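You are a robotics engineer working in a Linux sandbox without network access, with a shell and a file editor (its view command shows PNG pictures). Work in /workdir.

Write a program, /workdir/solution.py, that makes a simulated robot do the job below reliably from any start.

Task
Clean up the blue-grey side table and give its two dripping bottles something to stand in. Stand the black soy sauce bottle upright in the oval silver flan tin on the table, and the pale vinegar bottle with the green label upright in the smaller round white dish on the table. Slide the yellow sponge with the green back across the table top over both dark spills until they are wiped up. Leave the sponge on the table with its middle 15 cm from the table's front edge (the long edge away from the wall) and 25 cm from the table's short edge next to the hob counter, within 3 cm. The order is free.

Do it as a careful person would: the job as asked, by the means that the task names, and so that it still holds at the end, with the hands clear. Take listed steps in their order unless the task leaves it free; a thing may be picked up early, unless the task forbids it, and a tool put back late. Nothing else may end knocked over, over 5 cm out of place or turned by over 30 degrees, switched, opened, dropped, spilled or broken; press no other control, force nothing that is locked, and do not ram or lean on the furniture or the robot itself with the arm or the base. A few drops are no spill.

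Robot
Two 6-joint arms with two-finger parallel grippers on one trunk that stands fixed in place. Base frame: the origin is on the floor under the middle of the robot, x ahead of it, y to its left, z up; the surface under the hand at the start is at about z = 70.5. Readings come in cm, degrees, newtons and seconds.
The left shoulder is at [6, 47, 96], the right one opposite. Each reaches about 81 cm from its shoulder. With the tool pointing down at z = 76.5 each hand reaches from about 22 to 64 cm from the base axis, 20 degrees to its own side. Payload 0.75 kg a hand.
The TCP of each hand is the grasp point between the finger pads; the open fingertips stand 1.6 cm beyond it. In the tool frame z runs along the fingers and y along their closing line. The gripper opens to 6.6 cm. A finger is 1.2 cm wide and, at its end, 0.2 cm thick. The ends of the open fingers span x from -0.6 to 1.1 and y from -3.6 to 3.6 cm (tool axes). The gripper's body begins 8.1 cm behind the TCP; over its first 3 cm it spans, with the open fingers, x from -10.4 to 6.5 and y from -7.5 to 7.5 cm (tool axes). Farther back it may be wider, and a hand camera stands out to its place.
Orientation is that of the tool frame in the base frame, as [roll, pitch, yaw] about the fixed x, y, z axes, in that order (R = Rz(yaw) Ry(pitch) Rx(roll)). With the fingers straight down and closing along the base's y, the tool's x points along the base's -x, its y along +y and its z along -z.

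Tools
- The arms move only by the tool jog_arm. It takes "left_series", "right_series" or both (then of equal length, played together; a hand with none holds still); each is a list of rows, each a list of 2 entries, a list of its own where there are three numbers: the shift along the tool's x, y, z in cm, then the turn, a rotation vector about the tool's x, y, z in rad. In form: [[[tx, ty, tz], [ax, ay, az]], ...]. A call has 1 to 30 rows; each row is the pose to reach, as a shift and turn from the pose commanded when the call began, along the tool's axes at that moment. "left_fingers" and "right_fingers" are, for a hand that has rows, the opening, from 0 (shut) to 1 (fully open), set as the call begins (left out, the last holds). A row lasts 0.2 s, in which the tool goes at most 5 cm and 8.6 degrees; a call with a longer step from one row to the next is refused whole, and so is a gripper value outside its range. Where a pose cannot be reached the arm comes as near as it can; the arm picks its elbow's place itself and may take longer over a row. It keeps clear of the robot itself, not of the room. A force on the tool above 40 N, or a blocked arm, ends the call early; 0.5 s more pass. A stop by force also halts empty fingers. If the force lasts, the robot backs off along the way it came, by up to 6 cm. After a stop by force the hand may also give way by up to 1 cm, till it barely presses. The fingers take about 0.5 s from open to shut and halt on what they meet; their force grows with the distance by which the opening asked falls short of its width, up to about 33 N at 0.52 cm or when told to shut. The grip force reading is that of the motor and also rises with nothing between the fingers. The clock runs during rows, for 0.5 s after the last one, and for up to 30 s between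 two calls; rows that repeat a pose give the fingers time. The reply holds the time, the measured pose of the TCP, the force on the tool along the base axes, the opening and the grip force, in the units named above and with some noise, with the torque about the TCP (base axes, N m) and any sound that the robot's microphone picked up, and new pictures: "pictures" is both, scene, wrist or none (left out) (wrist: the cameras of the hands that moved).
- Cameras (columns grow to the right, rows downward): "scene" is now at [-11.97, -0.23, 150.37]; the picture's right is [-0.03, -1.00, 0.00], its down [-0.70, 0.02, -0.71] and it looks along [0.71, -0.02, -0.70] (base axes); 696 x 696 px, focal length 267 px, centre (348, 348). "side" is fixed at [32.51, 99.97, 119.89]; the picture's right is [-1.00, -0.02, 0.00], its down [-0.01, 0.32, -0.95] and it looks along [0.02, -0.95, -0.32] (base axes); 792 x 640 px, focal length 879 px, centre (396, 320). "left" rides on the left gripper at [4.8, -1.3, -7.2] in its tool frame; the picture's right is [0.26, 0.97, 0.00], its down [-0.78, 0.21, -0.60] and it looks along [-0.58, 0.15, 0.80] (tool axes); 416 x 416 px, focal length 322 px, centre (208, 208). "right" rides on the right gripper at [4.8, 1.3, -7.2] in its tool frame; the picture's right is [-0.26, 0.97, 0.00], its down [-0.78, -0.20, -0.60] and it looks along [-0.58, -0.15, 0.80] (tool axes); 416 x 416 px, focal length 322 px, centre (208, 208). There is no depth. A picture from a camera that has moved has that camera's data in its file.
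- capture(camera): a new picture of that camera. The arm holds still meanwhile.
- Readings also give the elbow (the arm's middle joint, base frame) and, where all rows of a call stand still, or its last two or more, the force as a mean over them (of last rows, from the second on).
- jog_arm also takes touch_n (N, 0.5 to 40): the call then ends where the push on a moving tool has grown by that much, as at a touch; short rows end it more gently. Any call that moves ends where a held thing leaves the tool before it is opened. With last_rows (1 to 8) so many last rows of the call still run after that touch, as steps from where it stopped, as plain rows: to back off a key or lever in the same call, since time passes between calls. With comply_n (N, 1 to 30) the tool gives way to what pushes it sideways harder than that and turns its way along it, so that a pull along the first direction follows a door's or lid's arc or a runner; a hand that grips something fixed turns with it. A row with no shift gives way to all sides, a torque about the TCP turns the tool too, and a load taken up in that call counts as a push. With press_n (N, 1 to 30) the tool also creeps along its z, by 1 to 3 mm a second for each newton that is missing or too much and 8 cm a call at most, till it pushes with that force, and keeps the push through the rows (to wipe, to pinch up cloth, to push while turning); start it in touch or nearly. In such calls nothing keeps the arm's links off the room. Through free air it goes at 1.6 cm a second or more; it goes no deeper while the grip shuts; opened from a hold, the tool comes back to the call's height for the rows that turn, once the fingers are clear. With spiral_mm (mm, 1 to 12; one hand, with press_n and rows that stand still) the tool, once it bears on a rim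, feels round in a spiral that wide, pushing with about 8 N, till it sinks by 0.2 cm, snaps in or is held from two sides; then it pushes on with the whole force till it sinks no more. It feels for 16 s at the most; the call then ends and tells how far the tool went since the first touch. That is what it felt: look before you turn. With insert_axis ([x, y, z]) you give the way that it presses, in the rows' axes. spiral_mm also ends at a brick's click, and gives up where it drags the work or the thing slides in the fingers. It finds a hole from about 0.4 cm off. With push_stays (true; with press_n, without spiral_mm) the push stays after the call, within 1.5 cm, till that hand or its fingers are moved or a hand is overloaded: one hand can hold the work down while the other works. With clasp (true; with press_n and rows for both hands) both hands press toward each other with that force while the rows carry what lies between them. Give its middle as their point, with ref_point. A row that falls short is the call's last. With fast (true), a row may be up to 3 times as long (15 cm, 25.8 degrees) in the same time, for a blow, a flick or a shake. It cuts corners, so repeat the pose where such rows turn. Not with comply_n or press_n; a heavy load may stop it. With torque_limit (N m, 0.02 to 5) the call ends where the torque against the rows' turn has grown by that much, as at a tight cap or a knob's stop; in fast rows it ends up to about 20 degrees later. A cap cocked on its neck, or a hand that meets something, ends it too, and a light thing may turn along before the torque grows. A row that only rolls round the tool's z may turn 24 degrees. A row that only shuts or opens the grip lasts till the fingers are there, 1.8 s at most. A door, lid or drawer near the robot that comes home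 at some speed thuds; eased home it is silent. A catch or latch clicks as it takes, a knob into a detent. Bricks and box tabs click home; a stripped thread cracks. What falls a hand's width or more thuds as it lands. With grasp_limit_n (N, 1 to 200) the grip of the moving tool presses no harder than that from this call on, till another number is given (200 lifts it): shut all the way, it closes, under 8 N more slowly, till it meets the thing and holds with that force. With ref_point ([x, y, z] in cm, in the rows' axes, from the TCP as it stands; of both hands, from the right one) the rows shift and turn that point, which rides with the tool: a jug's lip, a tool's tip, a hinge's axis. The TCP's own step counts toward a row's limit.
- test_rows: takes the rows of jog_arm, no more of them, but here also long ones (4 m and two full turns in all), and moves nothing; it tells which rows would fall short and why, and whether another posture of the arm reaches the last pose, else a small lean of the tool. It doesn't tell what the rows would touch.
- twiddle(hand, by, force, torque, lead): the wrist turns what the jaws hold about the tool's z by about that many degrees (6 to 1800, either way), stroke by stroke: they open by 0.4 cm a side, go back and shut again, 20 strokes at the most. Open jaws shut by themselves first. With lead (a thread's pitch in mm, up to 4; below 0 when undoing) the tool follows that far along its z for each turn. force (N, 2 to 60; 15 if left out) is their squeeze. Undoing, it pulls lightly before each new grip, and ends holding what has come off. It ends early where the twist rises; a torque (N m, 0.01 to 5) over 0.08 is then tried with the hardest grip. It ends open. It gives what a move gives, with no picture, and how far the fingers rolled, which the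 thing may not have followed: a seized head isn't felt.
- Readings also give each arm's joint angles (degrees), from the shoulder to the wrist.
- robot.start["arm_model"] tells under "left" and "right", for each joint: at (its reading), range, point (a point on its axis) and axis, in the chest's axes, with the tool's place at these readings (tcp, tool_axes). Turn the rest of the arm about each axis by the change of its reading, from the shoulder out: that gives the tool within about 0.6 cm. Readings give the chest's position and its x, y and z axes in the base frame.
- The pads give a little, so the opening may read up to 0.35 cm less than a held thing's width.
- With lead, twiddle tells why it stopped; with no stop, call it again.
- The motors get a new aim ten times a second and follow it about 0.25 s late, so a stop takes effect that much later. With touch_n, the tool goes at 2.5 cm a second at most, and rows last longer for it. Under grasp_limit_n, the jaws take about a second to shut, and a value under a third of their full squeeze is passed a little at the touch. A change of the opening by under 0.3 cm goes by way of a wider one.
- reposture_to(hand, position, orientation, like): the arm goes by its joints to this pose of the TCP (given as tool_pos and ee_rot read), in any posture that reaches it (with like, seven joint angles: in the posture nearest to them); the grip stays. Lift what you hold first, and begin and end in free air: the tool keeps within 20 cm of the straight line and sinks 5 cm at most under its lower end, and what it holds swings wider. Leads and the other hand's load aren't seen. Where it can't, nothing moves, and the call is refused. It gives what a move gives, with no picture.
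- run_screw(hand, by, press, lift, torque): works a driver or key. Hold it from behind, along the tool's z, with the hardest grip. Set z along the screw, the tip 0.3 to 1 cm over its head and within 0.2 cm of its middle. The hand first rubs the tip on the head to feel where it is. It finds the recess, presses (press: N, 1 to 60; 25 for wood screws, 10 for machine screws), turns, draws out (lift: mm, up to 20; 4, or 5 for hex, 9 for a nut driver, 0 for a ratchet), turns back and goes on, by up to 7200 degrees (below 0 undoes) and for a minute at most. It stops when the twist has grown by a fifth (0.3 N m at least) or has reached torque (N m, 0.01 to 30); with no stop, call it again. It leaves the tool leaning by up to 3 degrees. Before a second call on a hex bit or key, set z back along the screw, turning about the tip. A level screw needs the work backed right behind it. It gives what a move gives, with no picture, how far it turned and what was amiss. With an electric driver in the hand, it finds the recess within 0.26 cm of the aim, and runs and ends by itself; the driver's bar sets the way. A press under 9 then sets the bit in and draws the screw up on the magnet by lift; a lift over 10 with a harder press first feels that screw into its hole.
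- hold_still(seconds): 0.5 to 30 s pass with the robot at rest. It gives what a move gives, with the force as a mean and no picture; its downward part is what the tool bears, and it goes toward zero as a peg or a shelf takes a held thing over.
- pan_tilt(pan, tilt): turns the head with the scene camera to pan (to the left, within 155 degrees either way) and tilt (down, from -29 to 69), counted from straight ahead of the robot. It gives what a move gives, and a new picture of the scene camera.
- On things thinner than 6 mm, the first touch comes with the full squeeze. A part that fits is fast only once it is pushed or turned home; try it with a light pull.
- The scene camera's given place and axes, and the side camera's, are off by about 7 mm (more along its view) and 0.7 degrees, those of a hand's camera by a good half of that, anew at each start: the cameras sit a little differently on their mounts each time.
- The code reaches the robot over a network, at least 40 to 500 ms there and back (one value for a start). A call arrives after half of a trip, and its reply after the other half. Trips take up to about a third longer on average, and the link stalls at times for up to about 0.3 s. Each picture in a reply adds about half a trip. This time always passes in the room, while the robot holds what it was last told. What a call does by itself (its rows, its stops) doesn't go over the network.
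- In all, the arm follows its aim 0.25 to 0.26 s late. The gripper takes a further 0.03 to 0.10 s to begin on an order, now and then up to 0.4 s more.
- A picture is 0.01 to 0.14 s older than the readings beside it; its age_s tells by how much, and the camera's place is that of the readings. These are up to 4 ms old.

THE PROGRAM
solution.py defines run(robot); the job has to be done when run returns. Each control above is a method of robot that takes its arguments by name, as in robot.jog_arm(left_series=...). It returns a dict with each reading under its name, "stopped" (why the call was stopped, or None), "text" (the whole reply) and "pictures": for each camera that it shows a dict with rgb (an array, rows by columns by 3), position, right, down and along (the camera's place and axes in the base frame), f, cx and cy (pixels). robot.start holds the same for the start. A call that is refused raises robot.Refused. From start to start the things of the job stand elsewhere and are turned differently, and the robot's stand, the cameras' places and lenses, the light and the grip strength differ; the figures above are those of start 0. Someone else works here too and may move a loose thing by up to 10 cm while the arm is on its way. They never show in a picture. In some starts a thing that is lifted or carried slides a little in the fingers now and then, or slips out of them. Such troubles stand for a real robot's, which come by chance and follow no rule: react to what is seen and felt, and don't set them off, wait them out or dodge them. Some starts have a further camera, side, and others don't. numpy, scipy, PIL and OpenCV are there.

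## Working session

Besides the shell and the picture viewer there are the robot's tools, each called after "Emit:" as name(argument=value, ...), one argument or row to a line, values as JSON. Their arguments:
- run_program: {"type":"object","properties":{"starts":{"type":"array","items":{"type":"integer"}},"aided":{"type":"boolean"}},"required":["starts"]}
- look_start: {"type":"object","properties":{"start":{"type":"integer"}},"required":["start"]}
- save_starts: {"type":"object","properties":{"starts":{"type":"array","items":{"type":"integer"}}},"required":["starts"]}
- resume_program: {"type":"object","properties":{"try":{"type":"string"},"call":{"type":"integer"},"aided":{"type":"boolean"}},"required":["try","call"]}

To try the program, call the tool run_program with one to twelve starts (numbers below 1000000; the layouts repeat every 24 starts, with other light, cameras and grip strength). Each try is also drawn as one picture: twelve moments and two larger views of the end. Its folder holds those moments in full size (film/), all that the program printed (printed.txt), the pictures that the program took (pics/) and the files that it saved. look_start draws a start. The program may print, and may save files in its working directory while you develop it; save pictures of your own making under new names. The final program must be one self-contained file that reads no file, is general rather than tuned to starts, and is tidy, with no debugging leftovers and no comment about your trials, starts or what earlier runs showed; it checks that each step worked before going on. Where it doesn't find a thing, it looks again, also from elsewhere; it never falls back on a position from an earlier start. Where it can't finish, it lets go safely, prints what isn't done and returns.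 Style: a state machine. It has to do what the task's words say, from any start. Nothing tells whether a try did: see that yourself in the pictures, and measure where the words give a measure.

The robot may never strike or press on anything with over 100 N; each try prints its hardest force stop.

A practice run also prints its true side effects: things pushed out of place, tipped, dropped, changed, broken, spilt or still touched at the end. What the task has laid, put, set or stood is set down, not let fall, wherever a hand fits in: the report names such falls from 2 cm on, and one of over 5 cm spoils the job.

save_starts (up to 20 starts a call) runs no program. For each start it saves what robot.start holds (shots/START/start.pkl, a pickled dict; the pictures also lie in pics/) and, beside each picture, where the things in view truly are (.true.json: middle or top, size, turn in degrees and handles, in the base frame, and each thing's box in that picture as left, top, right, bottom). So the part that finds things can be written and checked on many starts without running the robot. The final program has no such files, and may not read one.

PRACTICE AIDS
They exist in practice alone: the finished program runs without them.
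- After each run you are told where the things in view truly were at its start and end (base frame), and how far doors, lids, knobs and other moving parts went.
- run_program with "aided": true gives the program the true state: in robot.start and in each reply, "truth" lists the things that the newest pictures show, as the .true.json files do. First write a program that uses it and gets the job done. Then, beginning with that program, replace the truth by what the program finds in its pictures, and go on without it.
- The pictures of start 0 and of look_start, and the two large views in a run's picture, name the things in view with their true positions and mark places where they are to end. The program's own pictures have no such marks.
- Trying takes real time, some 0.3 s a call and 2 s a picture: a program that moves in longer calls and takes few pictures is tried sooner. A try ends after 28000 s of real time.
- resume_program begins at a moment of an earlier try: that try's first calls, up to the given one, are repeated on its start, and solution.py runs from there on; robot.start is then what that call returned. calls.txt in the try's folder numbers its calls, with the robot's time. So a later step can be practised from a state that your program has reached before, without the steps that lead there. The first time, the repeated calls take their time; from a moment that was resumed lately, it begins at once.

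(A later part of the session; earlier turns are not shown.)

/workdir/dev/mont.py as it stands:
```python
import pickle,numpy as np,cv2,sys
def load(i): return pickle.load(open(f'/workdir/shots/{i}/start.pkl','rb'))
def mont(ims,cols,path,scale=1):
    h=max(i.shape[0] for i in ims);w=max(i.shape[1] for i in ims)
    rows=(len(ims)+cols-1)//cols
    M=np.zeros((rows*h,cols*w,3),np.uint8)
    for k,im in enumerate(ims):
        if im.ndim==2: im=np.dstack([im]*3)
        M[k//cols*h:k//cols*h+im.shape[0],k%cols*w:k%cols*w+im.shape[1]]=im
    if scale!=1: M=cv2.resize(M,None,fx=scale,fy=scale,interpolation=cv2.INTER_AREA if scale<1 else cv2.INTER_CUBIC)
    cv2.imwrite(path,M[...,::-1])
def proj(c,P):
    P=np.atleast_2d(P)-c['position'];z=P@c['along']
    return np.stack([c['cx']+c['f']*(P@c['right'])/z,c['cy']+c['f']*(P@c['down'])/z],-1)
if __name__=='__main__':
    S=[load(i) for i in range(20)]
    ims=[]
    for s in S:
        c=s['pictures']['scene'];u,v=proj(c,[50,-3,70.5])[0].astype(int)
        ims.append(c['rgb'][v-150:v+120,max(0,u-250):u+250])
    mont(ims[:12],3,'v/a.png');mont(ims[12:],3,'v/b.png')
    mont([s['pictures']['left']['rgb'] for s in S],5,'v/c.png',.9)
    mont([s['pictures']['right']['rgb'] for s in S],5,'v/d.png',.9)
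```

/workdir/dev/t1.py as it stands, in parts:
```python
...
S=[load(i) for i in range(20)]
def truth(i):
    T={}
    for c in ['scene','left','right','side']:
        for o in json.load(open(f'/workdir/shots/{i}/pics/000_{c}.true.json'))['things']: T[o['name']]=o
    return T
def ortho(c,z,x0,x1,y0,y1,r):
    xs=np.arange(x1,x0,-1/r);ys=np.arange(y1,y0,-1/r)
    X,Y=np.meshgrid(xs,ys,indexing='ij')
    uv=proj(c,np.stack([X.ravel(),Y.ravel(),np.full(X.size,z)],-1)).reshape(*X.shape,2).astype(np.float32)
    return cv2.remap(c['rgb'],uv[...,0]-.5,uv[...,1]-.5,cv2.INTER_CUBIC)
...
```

```bash
cd /workdir/runs/002_start0; ls . ; ls pics | wc -l; grep -v -E '^(left_|right_|chest|head)' printed.txt | sed -e "s/'size': \[[^]]*\], //; s/'name': //" | cut -c1-260 | head -100; head -5 calls.txt
```

```text
calls.txt
film
film.png
log.pkl
pics
printed.txt
solution.py
122
1  left t 2.9 at [ 30.07  37.87 107.6 ] err [ 0.07 -0.13 -0.4 ] [-0.68  0.46  0.1 ] F [9.5, -5.2, 5.7] w 6.6 0.1
time_s: 2.9
left joints allow a turn about the tool's z of: [170.0, -170.0]
2  right t 5.8 at [ 30.3  -38.06 107.83] err [ 0.3  -0.06 -0.17] [ 0.5   0.39 -0.1 ] F [10.9, 5.8, 3.9] w 6.6 0.0
taken ['stopped', 'text', 'taken', 'truth', 'pictures']
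every row is in reach
5  right t 9.6 at [ 33.62 -23.03 103.74] err [-0.32 -0.13  0.64] [ 0.17 -0.78  0.06] F [1.4, -0.5, 5.6] w 6.6 0.1
6  right t 11.3 at [ 33.7  -22.7   95.38] err [-0.24  0.2   0.28] [ 0.18 -0.11  0.1 ] F [-2.2, -0.1, 5.6] w 6.6 0.0
7  right t 12.6 at [ 33.99 -22.84  95.05] err [ 0.05  0.06 -0.05] [-0.01 -0.28 -0.01] F [-0.7, 1.8, 7.5] w 6.6 0.1
8  right t 13.9 at [ 33.99 -22.92  95.  ] err [ 0.05 -0.02 -0.1 ] [-0.19 -0.17  0.02] F [-0.2, 0.2, 2.6] w 6.6 0.0
9  right t 16.7 at [ 37.72 -19.83  90.22] err [-0.28 -0.43 -0.38] [-0.69  0.6  -0.03] F [-7.5, -7.8, 3.5] w 6.6 0.1
10  right t 18.0 at [ 37.95 -19.45  90.59] err [-0.05 -0.05 -0.01] [ 0.07  0.32 -0.27] F [-7.9, -5.3, 1.9] w 6.6 0.0
12 close right t 21.0 at [ 38.01 -19.34  90.63] err [0.06 0.11 0.04]  F [-7.1, -6.1, 1.2] w 2.42 32.8
{'soy sauce bottle', 'centre': [37.6, -18.9, 81.6], 'yaw': -165.0, 'tilt': 3, 'foot_top_z': [70.4, 92.8]}
14 lift right t 23.8 at [ 37.7  -19.58  91.71] err [-0.3  -0.18 -1.89] [-1.57  1.82  0.12] F [1.6, 0.8, -16.0] w 2.41 32.8
{'soy sauce bottle', 'centre': [37.3, -19.6, 82.7], 'yaw': -164.0, 'tilt': 4, 'foot_top_z': [71.5, 93.9]}
15 lift right t 26.9 at [ 38.06 -19.46  96.65] err [ 0.06 -0.06  0.05] [0.05 0.04 0.1 ] F [2.0, 1.1, -15.5] w 2.41 33.4
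{'soy sauce bottle', 'centre': [38.0, -19.2, 87.7], 'yaw': -164.0, 'tilt': 4, 'foot_top_z': [76.4, 99.0]}
17  left t 30.3 at [ 48.54  23.01 100.96] err [0.04 0.31 0.36] [ 0.01 -0.31  0.28] F [-13.6, 8.1, -5.0] w 6.6 0.0
18  right t 34.8 at [56.64 -2.22 97.9 ] err [0.14 0.08 1.3 ] [ 0.73 -0.83 -0.31] F [-18.0, -15.6, -5.7] w 2.41 33.0
{'soy sauce bottle', 'centre': [56.6, -2.0, 88.8], 'yaw': -165.0, 'tilt': 5, 'foot_top_z': [77.5, 100.2]}
19  right t 37.4 at [56.46 -2.33 96.65] err [-0.08  0.19  0.75] [ 0.28 -0.42  0.11] F [1.3, 2.6, 2.5] w 2.41 33.1
{'soy sauce bottle', 'centre': [56.3, -2.1, 87.6], 'yaw': -165.0, 'tilt': 5, 'foot_top_z': [76.3, 98.9]}
20  right t 39.0 at [56.6  -2.52 95.59] err [-0.06  0.01 -0.26] [-0.1   0.31  0.14] F [-7.5, -6.1, -0.7] w 2.41 32.9
{'soy sauce bottle', 'centre': [56.4, -2.4, 86.5], 'yaw': -165.0, 'tilt': 4, 'foot_top_z': [75.2, 97.8]}
21  right t 40.5 at [56.68 -2.46 95.62] err [-0.02 -0.04 -0.27] [-0.22  0.34  0.16] F [-13.7, -12.2, -3.1] w 2.41 33.3
{'soy sauce bottle', 'centre': [56.5, -2.4, 86.6], 'yaw': -165.0, 'tilt': 4, 'foot_top_z': [75.3, 97.9]}
24 down right t 43.4 at [56.88 -2.41 95.16] err [0.2  0.05 0.54]  F [1.9, 1.9, 1.3] w 2.41 33.1
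{'soy sauce bottle', 'centre': [56.7, -2.2, 86.1], 'yaw': -165.0, 'tilt': 5, 'foot_top_z': [74.7, 97.4]} [56.5, -2.3, 72.3]
26 down right t 45.7 at [56.87 -2.53 94.17] err [-0.01 -0.12  0.01]  F [1.4, 0.5, 1.8] w 2.41 32.7
{'soy sauce bottle', 'centre': [56.7, -2.3, 85.1], 'yaw': -165.0, 'tilt': 5, 'foot_top_z': [73.8, 96.4]} [56.5, -2.3, 72.3]
28 down right t 47.9 at [56.86 -2.52 93.12] err [-0.01  0.01 -0.05]  F [0.9, 0.2, 1.7] w 2.41 33.0
{'soy sauce bottle', 'centre': [56.7, -2.3, 84.1], 'yaw': -165.0, 'tilt': 5, 'foot_top_z': [72.7, 95.4]} [56.5, -2.3, 72.3]
30 down right t 50.1 at [56.8  -2.56 92.11] err [-0.06 -0.04 -0.01]  F [-1.0, -1.2, 1.5] w 2.41 33.1
{'soy sauce bottle', 'centre': [56.6, -2.3, 83.0], 'yaw': -165.0, 'tilt': 5, 'foot_top_z': [71.7, 94.4]} [56.6, -2.3, 72.3]
32 down right t 52.3 at [56.84 -2.51 91.12] err [0.04 0.05 0.01]  F [2.4, 0.1, 2.7] w 2.41 32.6
{'soy sauce bottle', 'centre': [56.6, -2.3, 82.1], 'yaw': -165.0, 'tilt': 5, 'foot_top_z': [70.8, 93.4]} [56.8, -2.2, 72.3]
34 down right t 54.5 at [57.   -2.35 91.11] err [0.16 0.16 0.99]  F [-1.8, -1.6, 6.4] w 2.4 32.9
{'soy sauce bottle', 'centre': [56.7, -2.1, 82.1], 'yaw': -165.0, 'tilt': 5, 'foot_top_z': [70.7, 93.4]} [56.9, -2.2, 72.3]
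36 down right t 56.7 at [57.14 -2.22 91.09] err [0.14 0.13 0.98]  F [3.9, 2.2, 9.4] w 2.4 33.5
{'soy sauce bottle', 'centre': [56.8, -2.0, 82.1], 'yaw': -165.0, 'tilt': 5, 'foot_top_z': [70.7, 93.4]} [56.9, -2.1, 72.3]
39 open right t 59.9 at [57.1  -2.43 90.1 ] err [-0.04 -0.21 -0.99]  F [2.0, 0.5, 5.0] w 6.58 0.1
{'soy sauce bottle', 'centre': [57.4, -2.7, 81.9], 'yaw': -166.0, 'tilt': 0, 'foot_top_z': [70.9, 92.9]} time_s: 59.9
right joints allow a turn about the tool's z of: [180.0, -170.0]
40  right t 62.8 at [53.07 -5.95 92.13] err [-0.01  0.03 -2.47]  F [14.5, 13.2, -3.9] w 6.58 0.1
41  right t 64.6 at [ 47.91 -10.72 100.45] err [-0.16  0.23  0.32]  F [11.5, 11.3, -2.1] w 6.58 0.1
{'soy sauce bottle', 'centre': [57.4, -2.9, 81.9], 'yaw': -169.0, 'tilt': 0, 'foot_top_z': [70.9, 92.9]} {'name': 'flan mould', 'centre': [56.9, -2.1, 72.3], 'size': [12.2, 8.0, 3.6], 'yaw': 112.0, 'tilt': 0, 'foot_top_z': [70.5, 74.0]}
every row is in reach
45  right t 68.8 at [ 41.08 -33.34 103.81] err [ 0.15 -0.43  0.71] [ 1.18 -0.39  0.18] F [11.4, 6.3, 0.9] w 6.58 0.1
46  right t 70.7 at [ 40.66 -32.66  95.74] err [-0.27  0.25  0.64] [ 0.53 -0.97  0.28] F [0.2, 1.3, 6.6] w 6.58 0.0
47  right t 71.9 at [ 40.77 -32.98  94.94] err [-0.16 -0.07 -0.16] [-0.04  0.09 -0.17] F [-5.7, -2.0, 1.1] w 6.58 0.0
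48  right t 73.4 at [ 40.9  -32.97  94.87] err [-0.03 -0.06 -0.23] [-0.21  0.35 -0.25] F [-6.2, -2.2, 1.1] w 6.58 0.1
49  right t 76.2 at [ 45.86 -31.16  90.52] err [-0.04 -0.26 -0.08] [-0.38  0.6  -0.23] F [-9.0, -4.8, 3.9] w 6.58 0.1
50  right t 77.5 at [ 46.09 -30.76  90.94] err [0.19 0.14 0.34] [ 0.28 -0.86  0.35] F [-1.0, 0.7, 5.6] w 6.58 0.0
52 close right t 80.5 at [ 46.08 -30.77  90.92] err [-0.01 -0.01 -0.02]  F [-3.3, -2.9, 1.2] w 2.42 32.4
{'cane vinegar bottle', 'centre': [45.6, -30.4, 81.6], 'yaw': -68.0, 'tilt': 3, 'foot_top_z': [70.4, 92.8]}
54 lift right t 83.1 at [ 45.5  -31.04  91.59] err [-0.4  -0.14 -2.01] [-1.14  2.45  0.28] F [2.4, 1.0, -15.0] w 2.41 32.8
{'cane vinegar bottle', 'centre': [45.1, -30.9, 82.4], 'yaw': -67.0, 'tilt': 3, 'foot_top_z': [71.2, 93.5]}
55 lift right t 86.2 at [ 45.94 -31.03  96.44] err [ 0.04 -0.13 -0.16] [-0.07  0.19 -0.17] F [2.5, 0.0, -14.5] w 2.41 33.1
{'cane vinegar bottle', 'centre': [45.9, -30.8, 87.2], 'yaw': -68.0, 'tilt': 4, 'foot_top_z': [75.9, 98.5]}
57  left t 88.7 at [ 53.44  10.41 101.21] err [-1.56  3.91  0.61] [-0.15 -0.77 -0.02] F [-10.5, 8.6, -2.7] w 6.6 0.1
58  right t 92.8 at [ 62.97 -18.58  98.38] err [-0.03 -0.08  1.78] [ 0.01 -1.   -0.2 ] F [-17.3, -9.9, -6.4] w 2.41 32.9
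{'cane vinegar bottle', 'centre': [63.1, -18.3, 89.1], 'yaw': -65.0, 'tilt': 6, 'foot_top_z': [77.7, 100.5]}
59  right t 95.2 at [ 63.06 -18.46  96.69] err [0.19 0.32 0.51] [ 0.5  -0.42  0.34] F [0.8, 2.2, 2.3] w 2.41 32.9
{'cane vinegar bottle', 'centre': [63.0, -18.0, 87.4], 'yaw': -64.0, 'tilt': 5, 'foot_top_z': [76.0, 98.7]}
60  right t 96.9 at [ 63.02 -18.95  96.11] err [-0.04  0.01 -0.08] [ 0.15 -0.15  0.01] F [-3.6, -1.3, -1.1] w 2.41 33.0
{'cane vinegar bottle', 'centre': [62.9, -18.5, 86.8], 'yaw': -64.0, 'tilt': 5, 'foot_top_z': [75.5, 98.1]}
61  right t 98.4 at [ 62.99 -18.96  96.01] err [-0.13 -0.01 -0.1 ] [0.06 0.03 0.01] F [-7.7, -3.8, -1.1] w 2.41 33.0
{'cane vinegar bottle', 'centre': [62.9, -18.6, 86.7], 'yaw': -64.0, 'tilt': 5, 'foot_top_z': [75.4, 98.0]}
64 down right t 101.3 at [ 63.06 -18.94  95.21] err [0.07 0.02 0.2 ]  F [2.0, 0.3, 2.1] w 2.41 33.2
{'cane vinegar bottle', 'centre': [62.9, -18.6, 85.9], 'yaw': -64.0, 'tilt': 5, 'foot_top_z': [74.5, 97.2]} [63.0, -18.5, 71.7]
66 down right t 103.6 at [ 63.14 -18.93  94.29] err [0.08 0.01 0.08]  F [2.3, 0.3, 1.1] w 2.41 32.6
{'cane vinegar bottle', 'centre': [63.0, -18.5, 84.9], 'yaw': -64.0, 'tilt': 5, 'foot_top_z': [73.6, 96.3]} [63.0, -18.5, 71.7]
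68 down right t 105.8 at [ 63.2  -18.91  93.29] err [0.06 0.02 0.  ]  F [1.6, 0.9, 2.8] w 2.41 32.8
{'cane vinegar bottle', 'centre': [63.1, -18.5, 83.9], 'yaw': -64.0, 'tilt': 5, 'foot_top_z': [72.6, 95.3]} [63.0, -18.5, 71.7]
70 down right t 108.0 at [ 63.14 -18.96  92.23] err [-0.06 -0.05 -0.06]  F [2.2, 0.0, 2.6] w 2.41 33.6
{'cane vinegar bottle', 'centre': [63.0, -18.5, 82.9], 'yaw': -64.0, 'tilt': 5, 'foot_top_z': [71.6, 94.2]} [63.3, -18.7, 71.7]
72 down right t 110.2 at [ 63.25 -18.85  91.85] err [0.11 0.11 0.62]  F [1.2, 2.0, 5.7] w 2.41 32.5
{'cane vinegar bottle', 'centre': [63.0, -18.4, 82.5], 'yaw': -64.0, 'tilt': 4, 'foot_top_z': [71.2, 93.8]} [63.6, -18.7, 71.7]
74 down right t 112.5 at [ 63.48 -18.76  91.86] err [0.23 0.09 1.01]  F [-0.7, 0.9, 9.0] w 2.41 32.9
{'cane vinegar bottle', 'centre': [63.1, -18.4, 82.5], 'yaw': -64.0, 'tilt': 4, 'foot_top_z': [71.2, 93.8]} [63.6, -18.7, 71.7]
76 down right t 114.7 at [ 63.7  -18.68  91.84] err [0.22 0.08 0.98]  F [3.1, 0.1, 12.7] w 2.41 32.9
{'cane vinegar bottle', 'centre': [63.2, -18.3, 82.5], 'yaw': -64.0, 'tilt': 4, 'foot_top_z': [71.3, 93.7]} [63.6, -18.7, 71.7]
79 open right t 117.9 at [ 63.39 -18.97  89.94] err [-0.31 -0.29 -1.9 ]  F [-5.2, -4.0, 2.7] w 6.6 0.2
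{'cane vinegar bottle', 'centre': [63.2, -18.3, 82.5], 'yaw': -64.0, 'tilt': 4, 'foot_top_z': [71.3, 93.8]} time_s: 117.9
right joints allow a turn about the tool's z of: [180.0, -170.0]
80  right t 120.9 at [ 58.64 -21.36  92.66] err [ 0.05  0.01 -1.78]  F [13.8, 6.5, -5.4] w 6.6 0.0
81  right t 122.8 at [ 53.54 -26.16 100.89] err [-0.1   0.2   0.23]  F [12.6, 7.7, -1.7] w 6.6 0.1
{'cane vinegar bottle', 'centre': [63.2, -18.3, 82.5], 'yaw': -64.0, 'tilt': 4, 'foot_top_z': [71.3, 93.8]} {'name': 'dipping dish', 'centre': [63.6, -18.7, 71.7], 'size': [8.0, 7.6, 2.4], 'yaw': 88.0, 'tilt': 0, 'foot_top_z': [70.5, 72.9]}
1 2.9 s jog_arm
2 5.8 s jog_arm
3 6.2 s capture
4 6.7 s test_rows
5 9.6 s jog_arm
```

View /workdir/runs/002_start0/film.png

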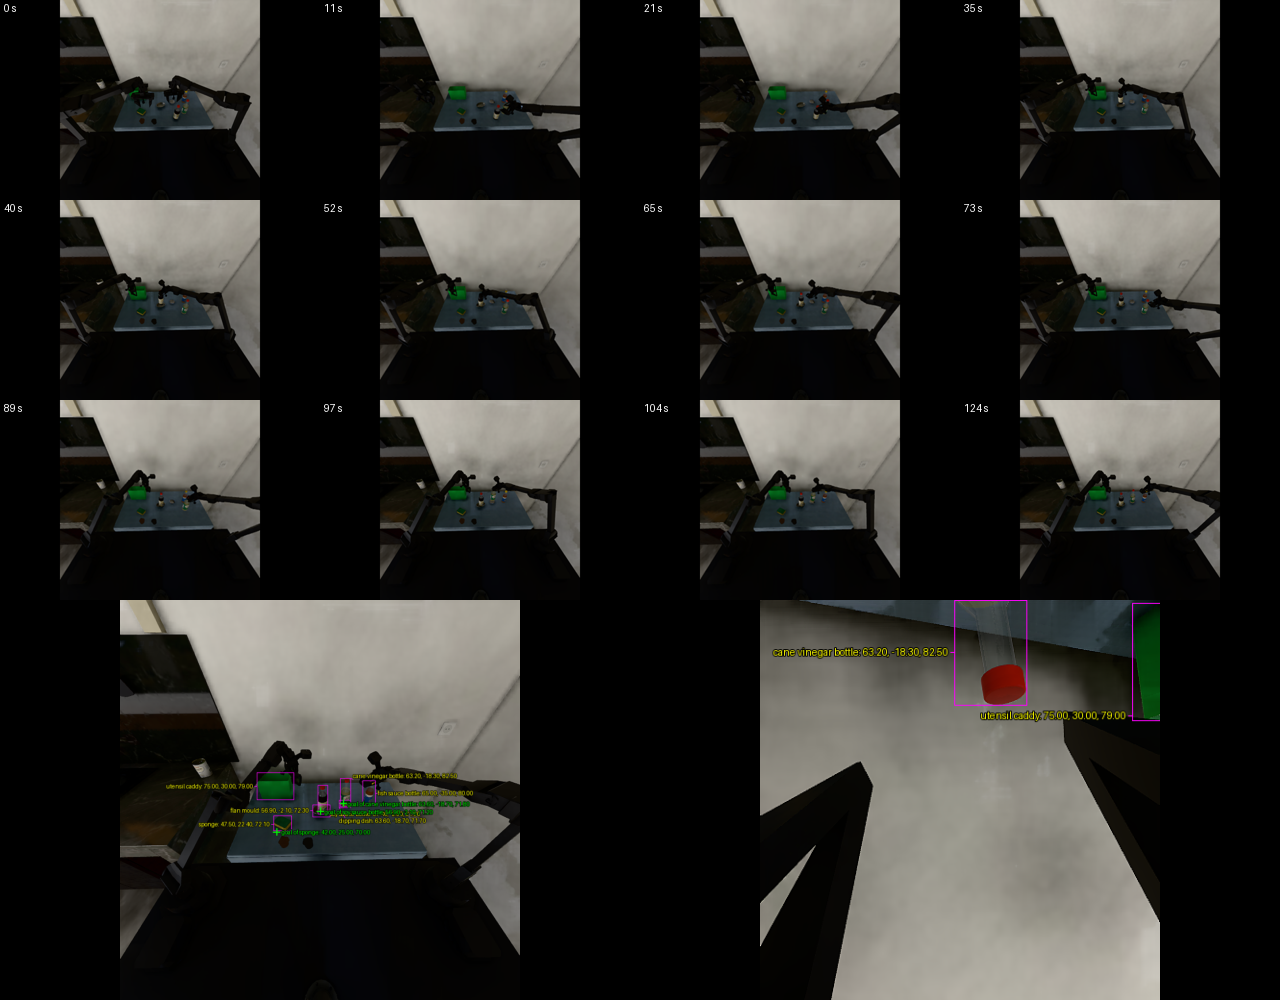

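```bash
cd /workdir/dev; cat > t2.py <<'E'
from mont import *
L=pickle.load(open('/workdir/runs/002_start0/log.pkl','rb'))
def g(i,c): return np.clip(L[i][2]['pictures'][c]['rgb']*1.4,0,255).astype(np.uint8)
def crop(i,c,P,r):
    u,v=proj(L[i][2]['pictures'][c],P)[0].astype(int);im=g(i,c)
    return cv2.resize(im[max(0,v-r):v+r,max(0,u-r):u+r],(416,416),interpolation=cv2.INTER_CUBIC)
mont([g(8,'right'),g(10,'right'),g(12,'right'),g(14,'right'),crop(11,'side',[38,-19,88],120),crop(13,'side',[38,-19,91],50),crop(16,'side',[38,-19,90],120),crop(21,'scene',[56,-2,85],60),g(23,'left'),g(63,'left'),crop(61,'scene',[63,-18,85],60),g(83,'left')],4,'/workdir/v/a.png')
print(L[3][2]['truth'], L[23][2]['pictures']['left'].keys())
E
python3 t2.py
```

```text
[{'name': 'soy sauce bottle', 'centre': [38.0, -19.4, 81.5], 'size': [6.2, 6.2, 22.0], 'yaw': -164.0, 'tilt': 0, 'foot_top_z': [70.5, 92.5]}, {'name': 'flan mould', 'centre': [56.5, -2.3, 72.3], 'size': [12.2, 8.0, 3.6], 'yaw': 110.0, 'tilt': 0, 'foot_top_z': [70.5, 74.1]}, {'name': 'cane vinegar bottle', 'centre': [45.9, -30.9, 81.5], 'size': [6.2, 6.2, 22.0], 'yaw': -67.0, 'tilt': 0, 'foot_top_z': [70.5, 92.5]}, {'name': 'dipping dish', 'centre': [63.0, -18.5, 71.7], 'size': [8.0, 7.6, 2.4], 'yaw': 88.0, 'tilt': 0, 'foot_top_z': [70.5, 72.9]}, {'name': 'sponge', 'centre': [47.5, 22.4, 72.1], 'corners': [[47.8, 17.0, 70.8], [52.3, 24.8, 73.4], [47.2, 27.8, 70.8], [42.7, 20.0, 70.8]], 'top_z': 73.7}, {'name': 'side table top', 'top': [58.0, -5.0, 70.5], 'size': [54.0, 100.0], 'yaw': -180.0}] dict_keys(['position', 'right', 'down', 'along', 'f', 'cx', 'cy', 'age_s', 'rgb'])
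```

View /workdir/v/a.png

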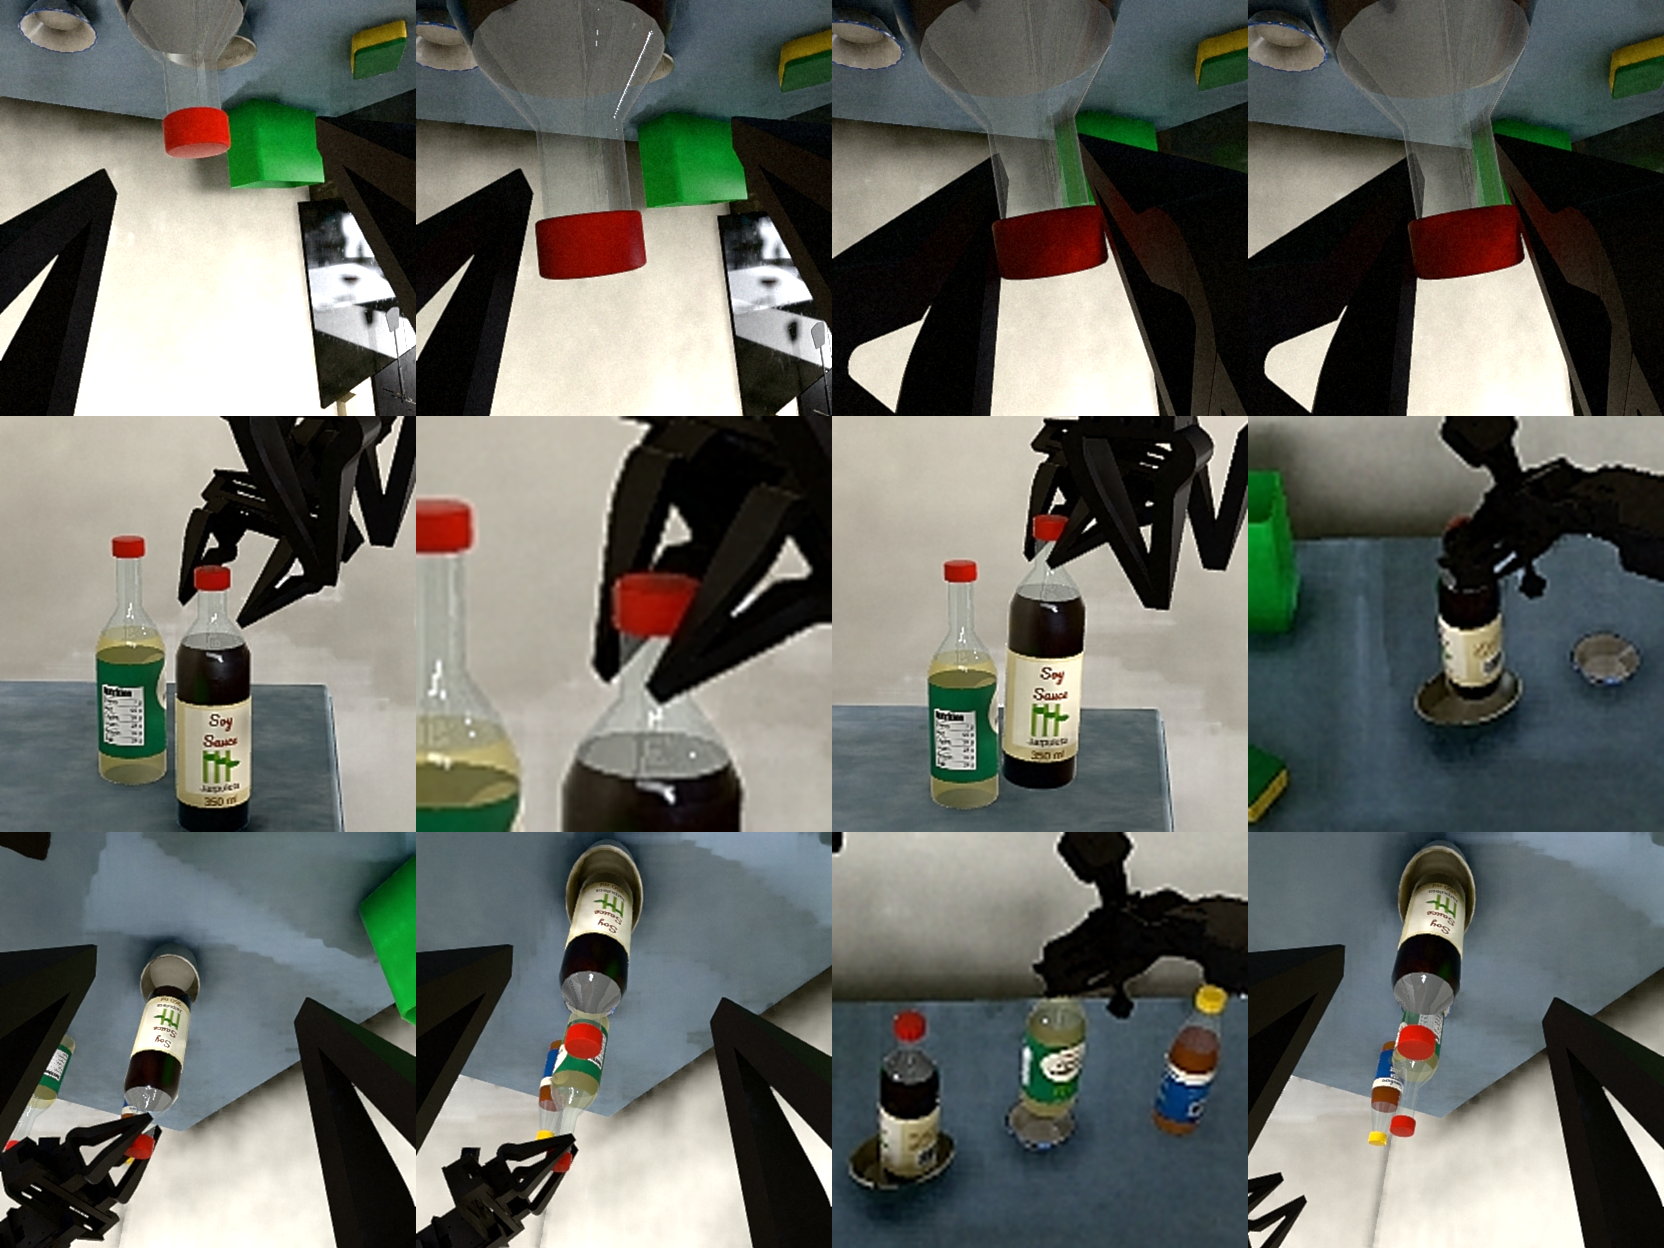

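```bash
cd /workdir/dev; cat > kin0.py <<'E'
import numpy as np,pickle
from scipy.spatial.transform import Rotation as Rot
np.set_printoptions(precision=2,suppress=True,linewidth=170)
J=[0,1,3,4,5,6]
class K:
    def __init__(s,st,h):
        m=st['arm_model'][h];C=np.array(st['chest axes']).T;c=np.array(st['chest position'])
        s.q0=np.array(m['at'])[J];s.pt=np.array(m['point'])[J]@C.T+c;s.ax=np.array(m['axis'])[J]@C.T;s.ax/=np.linalg.norm(s.ax,axis=1)[:,None]
        s.p=C@m['tcp']+c;s.R=C@Rot.from_matrix(np.array(m['tool_axes']).T).as_matrix()
    def fk(s,q):
        R=np.eye(3);t=np.zeros(3);A=[];P=[]
        for a,p,d in zip(s.ax,s.pt,np.radians(q-s.q0)):
            A.append(R@a);P.append(R@p+t);r=Rot.from_rotvec(a*d).as_matrix();t=t+R@(p-r@p);R=R@r
        p=R@s.p+t;A=np.array(A);P=np.array(P)
        return p,R@s.R,np.vstack([np.cross(A,p-P).T,A.T])
    def ik(s,p,R,q):
        q=q.copy()
        for i in range(30):
            p1,R1,Jm=s.fk(q);e=np.r_[p-p1,20*Rot.from_matrix(R@R1.T).as_rotvec()];Jm[3:]*=20
            q+=np.degrees(np.linalg.solve(Jm.T@Jm+.05*np.eye(6),Jm.T@e))
        return q
if __name__=='__main__':
    L=pickle.load(open('/workdir/runs/002_start0/log.pkl','rb'));st=L[0][2];h='right';k=K(st,h)
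    pc=np.array(st[h+'_tool_pos'])+[0.1,0.15,.35];Rc=np.diag([-1.,1,-1])
    for i,(n,a,r) in enumerate(L):
        if n=='jog_arm' and h+'_series' in a:
            d,w=a[h+'_series'][-1];pc=pc+Rc@d;Rc=Rc@Rot.from_rotvec(w).as_matrix()
        elif n!='start': continue
        q=np.array(r[h+'_joint angles'])[J];p,R,Jm=k.fk(q);Rr=Rot.from_euler('xyz',r[h+'_ee_rot'],degrees=True).as_matrix()
        tau=Jm.T@np.r_[np.array(r[h+'_force'])/100,r[h+'_torque']]
        print(i,q,'meas-cmd',q-k.ik(pc,Rc,q),'tau',tau,'fk',p-r[h+'_tool_pos'])
    for i in range(20):
        s=pickle.load(open(f'/workdir/shots/{i}/start.pkl','rb'));print(s['left_ee_rot'],s['right_ee_rot'],s['right_force'],s['right_tool_pos'],np.hypot(*s['right_tool_pos'][:2]).round(2))
E
python3 kin0.py
```

```text
0 [52.1 17.7 69.2  0.  93.8 52. ] meas-cmd [ 0.05  0.08  0.5  -0.03  0.1  -0.01] tau [ 0.07  0.52  0.17  0.   -0.14  0.02] fk [-0.03  0.03  0.03]
2 [ 19.7 -18.7 105.9   0.6  93.   -0.3] meas-cmd [-0.69  0.78 -0.23  0.18  0.19 -0.68] tau [ 0.4   0.13 -3.73  0.25 -2.74  0.04] fk [ 0.02 -0.   -0.  ]
5 [ 41.3 -25.3 133.3  -1.8  21.3   1.6] meas-cmd [-0.36 -0.97  0.05  0.75  0.82 -0.91] tau [-0.5  -1.67 -2.3  -0.03 -0.63  0.07] fk [-0.02 -0.01  0.03]
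6 [ 41.5 -15.4 143.1 -10.1   2.2  10.4] meas-cmd [ 0.36 -1.66  0.19  8.23  1.25 -8.06] tau [ 0.5  -2.04 -1.65  0.02 -0.67  0.01] fk [-0.03  0.02 -0.  ]
7 [ 40.9 -14.7 143.2  -8.2   1.3   8.1] meas-cmd [  0.45  -1.5    0.25 -20.07   0.77  20.27] tau [ 0.67 -2.43 -2.77 -0.07 -0.92 -0.07] fk [-0.01  0.    0.04]
8 [ 40.8 -14.7 143.2  -7.4   1.5   7.2] meas-cmd [  0.52  -1.28   0.29 -27.69   0.44  27.76] tau [ 0.11 -1.32 -1.36  0.07 -0.77  0.07] fk [-0.    0.    0.04]
9 [ 40.6   1.7 136.9   0.5  -7.6  -0.7] meas-cmd [ 0.2  -1.36  1.09  3.44  0.8  -3.63] tau [-0.35 -0.51  2.94 -0.07  1.21 -0.09] fk [-0.01 -0.01  0.  ]
10 [ 40.8   1.8 136.2   0.4  -7.8  -0.1] meas-cmd [ 0.18 -1.44  1.06  2.79  1.01 -2.7 ] tau [ 0.39 -0.28  2.66  0.08  0.94  0.11] fk [0.01 0.03 0.04]
12 [ 41.    1.9 136.1   2.1  -7.9  -1.6] meas-cmd [ 0.38 -1.34  0.96  4.49  0.91 -4.2 ] tau [-0.02 -0.22  2.66  0.05  0.81  0.04] fk [-0.03  0.02  0.01]
14 [ 40.8  -0.6 134.7  -2.8  -1.6   2.7] meas-cmd [  0.37   0.97   1.34  13.11   0.71 -12.89] tau [-0.21  6.24  4.81  0.12  1.73  0.12] fk [-0.   -0.01 -0.  ]
15 [ 40.5  -7.  131.5   3.5   5.5  -3.7] meas-cmd [ 0.17  0.88  1.1  -4.18  0.8   4.22] tau [-0.25  6.23  5.2   0.09  1.74  0.11] fk [0.   0.01 0.04]
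18 [41.6 36.6 65.2 -0.6 27.1  0.8] meas-cmd [ 0.14  0.12  1.84 -0.82 -0.43  0.98] tau [ 0.17  3.1   6.7   0.01  3.57 -0.02] fk [-0.05  0.02 -0.04]
19 [41.5 37.  66.5  0.3 26.  -0.5] meas-cmd [ 0.3  -0.3   1.27 -0.96  0.05  0.98] tau [ 0.75 -1.28 -1.26  0.05 -0.34 -0.05] fk [-0.03  0.03  0.02]
20 [41.2 37.8 66.7  1.1 25.9 -1.2] meas-cmd [ 0.29 -0.17  1.37 -0.58  0.22  0.73] tau [ 0.29  0.65  2.43  0.02  1.5  -0.02] fk [-0.05  0.02  0.02]
21 [41.2 38.1 66.2  1.  26.2 -1.3] meas-cmd [ 0.21  0.09  1.37 -0.1   0.36  0.06] tau [-0.09  2.43  5.36  0.17  3.1   0.16] fk [-0.04  0.02 -0.06]
24 [41.1 38.5 66.6  1.1 24.7 -1.4] meas-cmd [ 0.11 -0.12  0.9  -0.06  0.34  0.02] tau [ 0.13 -0.55 -0.78 -0.02 -0.19 -0.03] fk [-0.02  0.01  0.02]
26 [41.1 39.  67.6  0.7 23.2 -1. ] meas-cmd [ 0.11 -0.26  1.09 -0.52  0.3   0.5 ] tau [-0.36 -0.89 -0.74  0.12 -0.1   0.13] fk [-0.    0.05  0.05]
28 [41.1 39.7 68.4  0.7 21.9 -1. ] meas-cmd [ 0.11 -0.25  1.15 -0.6   0.42  0.57] tau [-0.3  -0.78 -0.54  0.13  0.02  0.13] fk [-0.02  0.01  0.01]
30 [41.1 40.3 69.4  0.7 20.3 -1. ] meas-cmd [ 0.1  -0.39  1.51 -0.67  0.2   0.66] tau [-0.2  -0.58  0.07  0.12  0.34  0.13] fk [-0.01 -0.   -0.02]
32 [41.1 41.1 69.8  0.7 19.  -1. ] meas-cmd [ 0.1  -0.38  1.34 -0.76  0.26  0.75] tau [-1.05 -1.49 -1.19  0.05 -0.24  0.13] fk [ 0.01 -0.01  0.07]
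34 [41.1 41.4 70.   0.9 17.6 -1.1] meas-cmd [ 0.1  -0.9   1.05 -0.66  0.18  0.75] tau [-0.01 -3.64 -1.63 -0.01 -0.11 -0.01] fk [-0.01 -0.03 -0.05]
36 [41.1 41.6 70.3  1.  15.9 -1.2] meas-cmd [ 0.09 -1.54  0.86 -0.67 -0.21  0.77] tau [-0.65 -6.06 -4.58  0.12 -1.47  0.15] fk [ 0.02 -0.01 -0.03]
39 [41.1 42.2 70.7 -0.1 15.8 -0.4] meas-cmd [ 0.09 -0.94  1.26 -1.77 -0.31  1.57] tau [-0.66 -3.59 -2.69  0.02 -1.1   0.07] fk [-0.02 -0.01 -0.03]
40 [41.1 31.  85.6  0.1 14.4 -0.7] meas-cmd [ 0.22  1.65  0.48 -2.19  0.18  1.96] tau [ 0.3   1.95 -3.29 -0.09 -1.7  -0.1 ] fk [-0.02  0.02 -0.01]
41 [40.8 12.2 98.7  1.1 19.4 -1.9] meas-cmd [ 0.75  1.35  0.43 -2.5  -0.2   2.45] tau [ 0.6   1.52 -3.25 -0.04 -2.12 -0.11] fk [-0.05  0.04  0.01]
45 [ 20.1 -23.  131.5   6.3  21.   -6.6] meas-cmd [-0.25  0.16 -0.03  0.82  0.65 -1.13] tau [ 0.63  0.31 -3.6   0.05 -2.09 -0.11] fk [-0.02  0.02 -0.04]
46 [ 22.6 -14.7 142.1  -6.6   1.4   6.9] meas-cmd [ 0.39 -1.37  0.49  7.75  0.22 -7.67] tau [ 0.44 -2.15 -2.48 -0.06 -0.8  -0.06] fk [0.01 0.04 0.07]
47 [ 22.1 -13.5 142.2  -8.1   1.5   8.2] meas-cmd [ 0.47 -1.46  0.99 -2.    0.14  2.16] tau [ 0.07 -0.61  1.22  0.1   0.33  0.09] fk [-0.05  0.01 -0.  ]
48 [ 22.1 -13.1 141.8 -10.2   1.8  10.4] meas-cmd [  0.56  -1.15   1.   -12.34   0.23  12.77] tau [ 0.05 -0.29  1.71  0.09  0.71  0.08] fk [-0.03  0.02 -0.  ]
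49 [ 21.6   2.9 134.6  -0.5  -6.7   0.3] meas-cmd [ 0.05 -1.1   1.09  1.71  0.79 -1.55] tau [-0.45 -0.77  2.53 -0.04  1.08 -0.07] fk [-0.04 -0.04 -0.01]
50 [ 22.    2.9 134.5  -1.3  -8.3   1. ] meas-cmd [ 0.17 -1.24  0.88  0.98  0.14 -1.04] tau [ 0.35 -2.07 -1.46  0.07 -0.47  0.09] fk [-0.01  0.04  0.06]
52 [ 22.    2.9 134.5  -0.8  -8.2   1. ] meas-cmd [ 0.17 -1.24  0.88  1.48  0.24 -1.04] tau [-0.56 -0.62  0.7   0.05  0.03  0.03] fk [-0.01  0.01  0.05]
54 [ 22.    0.6 133.2  -3.6  -1.1   3.3] meas-cmd [ 0.13  0.98  1.37  1.16  0.23 -1.1 ] tau [-0.02  5.95  4.23  0.1   1.52  0.11] fk [-0.02  0.03  0.05]
55 [ 21.8  -5.4 130.2   0.5   5.4  -0.5] meas-cmd [-0.11  1.18  1.36  0.88  0.24 -0.84] tau [-0.44  5.93  4.77  0.07  1.6   0.09] fk [-0.04  0.02 -0.01]
58 [26.7 28.2 78.5 -1.4 22.5  1.1] meas-cmd [ 0.03 -0.4   1.58 -0.95  0.59  0.9 ] tau [-0.75  3.23  6.69  0.02  3.14  0.08] fk [-0.04  0.02  0.01]
59 [26.4 29.6 79.4  1.7 20.5 -1.8] meas-cmd [ 0.06 -0.33  0.82  0.13  0.67 -0.11] tau [ 1.1  -1.02 -0.95  0.1  -0.12 -0.04] fk [-0.04  0.01 -0.01]
60 [26.1 29.6 80.3  1.4 19.9 -1.7] meas-cmd [ 0.11 -0.39  1.14  0.28  0.11 -0.23] tau [ 0.27  0.34  1.    0.01  0.3  -0.02] fk [-0.03  0.07  0.05]
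61 [26.  29.7 80.3  1.4 20.  -1.7] meas-cmd [ 0.04 -0.51  1.63  0.39 -0.26 -0.27] tau [-0.06  0.34  2.11  0.16  0.91  0.15] fk [ 0.02 -0.03  0.01]
64 [26.  30.4 80.7  1.5 19.1 -1.8] meas-cmd [ 0.05 -0.52  1.22  0.4   0.36 -0.28] tau [-0.38 -0.94 -0.95  0.07 -0.16  0.08] fk [-0.02 -0.03 -0.03]
66 [26.  31.3 81.1  1.4 17.7 -1.8] meas-cmd [ 0.05 -0.38  0.89  0.2   0.44 -0.17] tau [-0.47 -0.33 -0.59  0.1  -0.04  0.12] fk [ 0.03 -0.01 -0.04]
68 [26.  32.1 81.6  1.5 16.3 -1.9] meas-cmd [ 0.05 -0.38  0.73  0.18  0.51 -0.15] tau [ 0.03 -1.44 -1.26  0.13 -0.27  0.11] fk [ 0.03 -0.    0.07]
70 [26.  32.8 82.6  1.7 14.6 -2.1] meas-cmd [ 0.05 -0.52  1.14  0.25  0.24 -0.21] tau [-0.62 -1.26 -1.14  0.04 -0.19  0.08] fk [-0.    0.01  0.07]
72 [26.  33.3 83.1  2.3 12.8 -2.7] meas-cmd [ 0.06 -0.91  1.12  0.69 -0.15 -0.65] tau [ 0.86 -3.26 -2.46  0.02 -0.66 -0.05] fk [ 0.   -0.01  0.01]
74 [26.  33.6 83.2  2.7 11.4 -3.2] meas-cmd [ 0.06 -1.51  0.72  0.9  -0.15 -0.95] tau [ 0.73 -5.28 -3.29  0.04 -0.9  -0.02] fk [-0.02  0.01 -0.03]
76 [26.  33.9 83.4  2.8  9.8 -3.3] meas-cmd [ 0.06 -2.12  0.42  0.75 -0.35 -0.79] tau [-0.89 -7.84 -5.69  0.13 -1.93  0.16] fk [-0.02  0.01 -0.05]
79 [26.  35.2 83.8  0.5 10.1 -0.8] meas-cmd [ 0.06 -0.82  0.82 -1.55 -0.05  1.71] tau [-0.89 -1.68  0.27  0.02  0.04  0.07] fk [0.02 0.02 0.01]
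80 [26.  24.  96.6  0.1 10.3 -0.4] meas-cmd [ 0.17  1.15  0.29 -2.48  0.31  2.7 ] tau [-0.13  2.28 -2.49  0.04 -1.55  0.05] fk [-0.02  0.05 -0.01]
81 [ 22.6   5.9 106.4   9.2  18.5 -11.6] meas-cmd [ 0.49  0.92  0.14 -1.48  0.22  1.46] tau [ 1.01  1.28 -3.13  0.08 -1.88 -0.09] fk [-0.01  0.05 -0.01]
[179.4, -0.3, -180.0] [-179.5, -0.4, -180.0] [0.3, 0.7, -1.0] [33.37, -11.9, 104.4] 35.43
[179.6, -0.5, 179.9] [-179.5, -0.4, -179.9] [0.2, 0.3, 0.6] [31.67, -15.83, 103.82] 35.41
[179.6, -0.4, 179.9] [-179.3, -0.4, -180.0] [0.4, 0.4, 1.3] [34.89, -5.99, 99.84] 35.4
[179.7, -0.7, 180.0] [-179.5, -0.3, -180.0] [-0.2, 0.3, -0.6] [34.02, -9.8, 101.64] 35.4
[179.6, -0.4, 179.9] [-179.3, -0.5, -179.9] [0.9, -0.4, -1.1] [34.49, -7.87, 100.57] 35.38
[179.4, -0.5, 179.9] [-179.6, -0.6, -179.9] [-0.3, -0.7, -0.4] [46.16, -29.26, 98.91] 54.65
[179.9, -0.5, 179.9] [-179.4, -0.4, -179.9] [0.4, -0.1, 0.3] [33.56, -11.21, 104.3] 35.38
[179.3, -0.4, 179.9] [-179.5, -0.5, -180.0] [-1.0, -1.2, 0.0] [37.71, -18.17, 99.41] 41.86
[179.6, -0.4, 179.9] [-179.3, -0.7, 180.0] [0.1, -0.2, -0.3] [35.27, -1.91, 95.37] 35.32
[179.5, -0.3, 180.0] [-179.5, -0.4, -179.9] [-0.5, -0.5, -0.7] [32.69, -13.63, 103.32] 35.42
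[179.4, -0.5, 179.9] [-179.4, -0.5, -180.0] [-1.0, -0.8, 0.0] [33.62, -11.04, 101.77] 35.39
[179.6, -0.6, 179.9] [-179.4, -0.2, -180.0] [1.1, -1.1, 0.3] [28.13, -6.98, 105.46] 28.98
[179.3, -0.5, 179.9] [-179.4, -0.4, -180.0] [-0.3, -0.6, -0.6] [37.76, -17.98, 99.94] 41.82
[179.4, -0.4, 179.9] [-179.5, -0.5, -179.9] [1.3, 0.2, 0.0] [39.12, -14.7, 95.57] 41.79
[179.4, -0.4, 179.9] [-179.5, -0.4, 179.9] [-0.1, 0.4, 0.6] [31.61, -15.98, 106.5] 35.42
[179.5, -0.3, 179.9] [-179.5, -0.4, -180.0] [0.4, -0.4, -0.6] [32.66, -13.73, 103.94] 35.43
[179.6, -0.5, 179.9] [-179.4, -0.4, 180.0] [-0.4, -0.6, -1.2] [33.58, -11.25, 98.44] 35.41
[179.6, -0.5, 179.9] [-179.6, -0.4, -179.9] [0.7, 0.8, -0.5] [33.15, -12.38, 105.21] 35.39
[179.6, -0.5, 179.9] [-179.4, -0.3, -179.8] [0.8, -0.2, 0.5] [28.32, -6.28, 104.82] 29.01
[179.6, -0.5, 179.9] [-179.4, -0.4, -180.0] [0.4, -0.1, -0.1] [33.71, -10.85, 102.23] 35.41
```

```bash
cd /workdir/dev; cat > t3.py <<'E'
from t1 import *
ims=[]
for i in [0,2,7,10,12,13]:
    T=truth(i);c=S[i]['pictures']['scene'];t=T['side table top']['top']
    o=ortho(c,70.5,t[0]-25,t[0]+10,t[1]-45,t[1]+45,2).reshape(-1,3);m=np.median(o,0);print(i,m)
    u,v=proj(c,(np.array(T['flan mould']['centre'])+T['dipping dish']['centre']+T['cane vinegar bottle']['centre'])/3)[0].astype(int)
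    im=c['rgb'][v-35:v+45,u-70:u+60].astype(np.float32)/m
    R,G,B=im.transpose(2,0,1)
    for x in [im*100,(R-B)*200+80,(G-(R+B)/2)*200+80]:
        ims.append(cv2.resize(np.clip(x,0,255).astype(np.uint8),None,fx=4,fy=4,interpolation=cv2.INTER_NEAREST))
mont(ims,3,'/workdir/v/a.png')
E
python3 t3.py
```

```text
0 [35. 45. 48.]
2 [44. 51. 50.]
7 [43. 53. 54.]
10 [59. 61. 58.]
12 [38. 44. 43.]
13 [37. 44. 40.]
```

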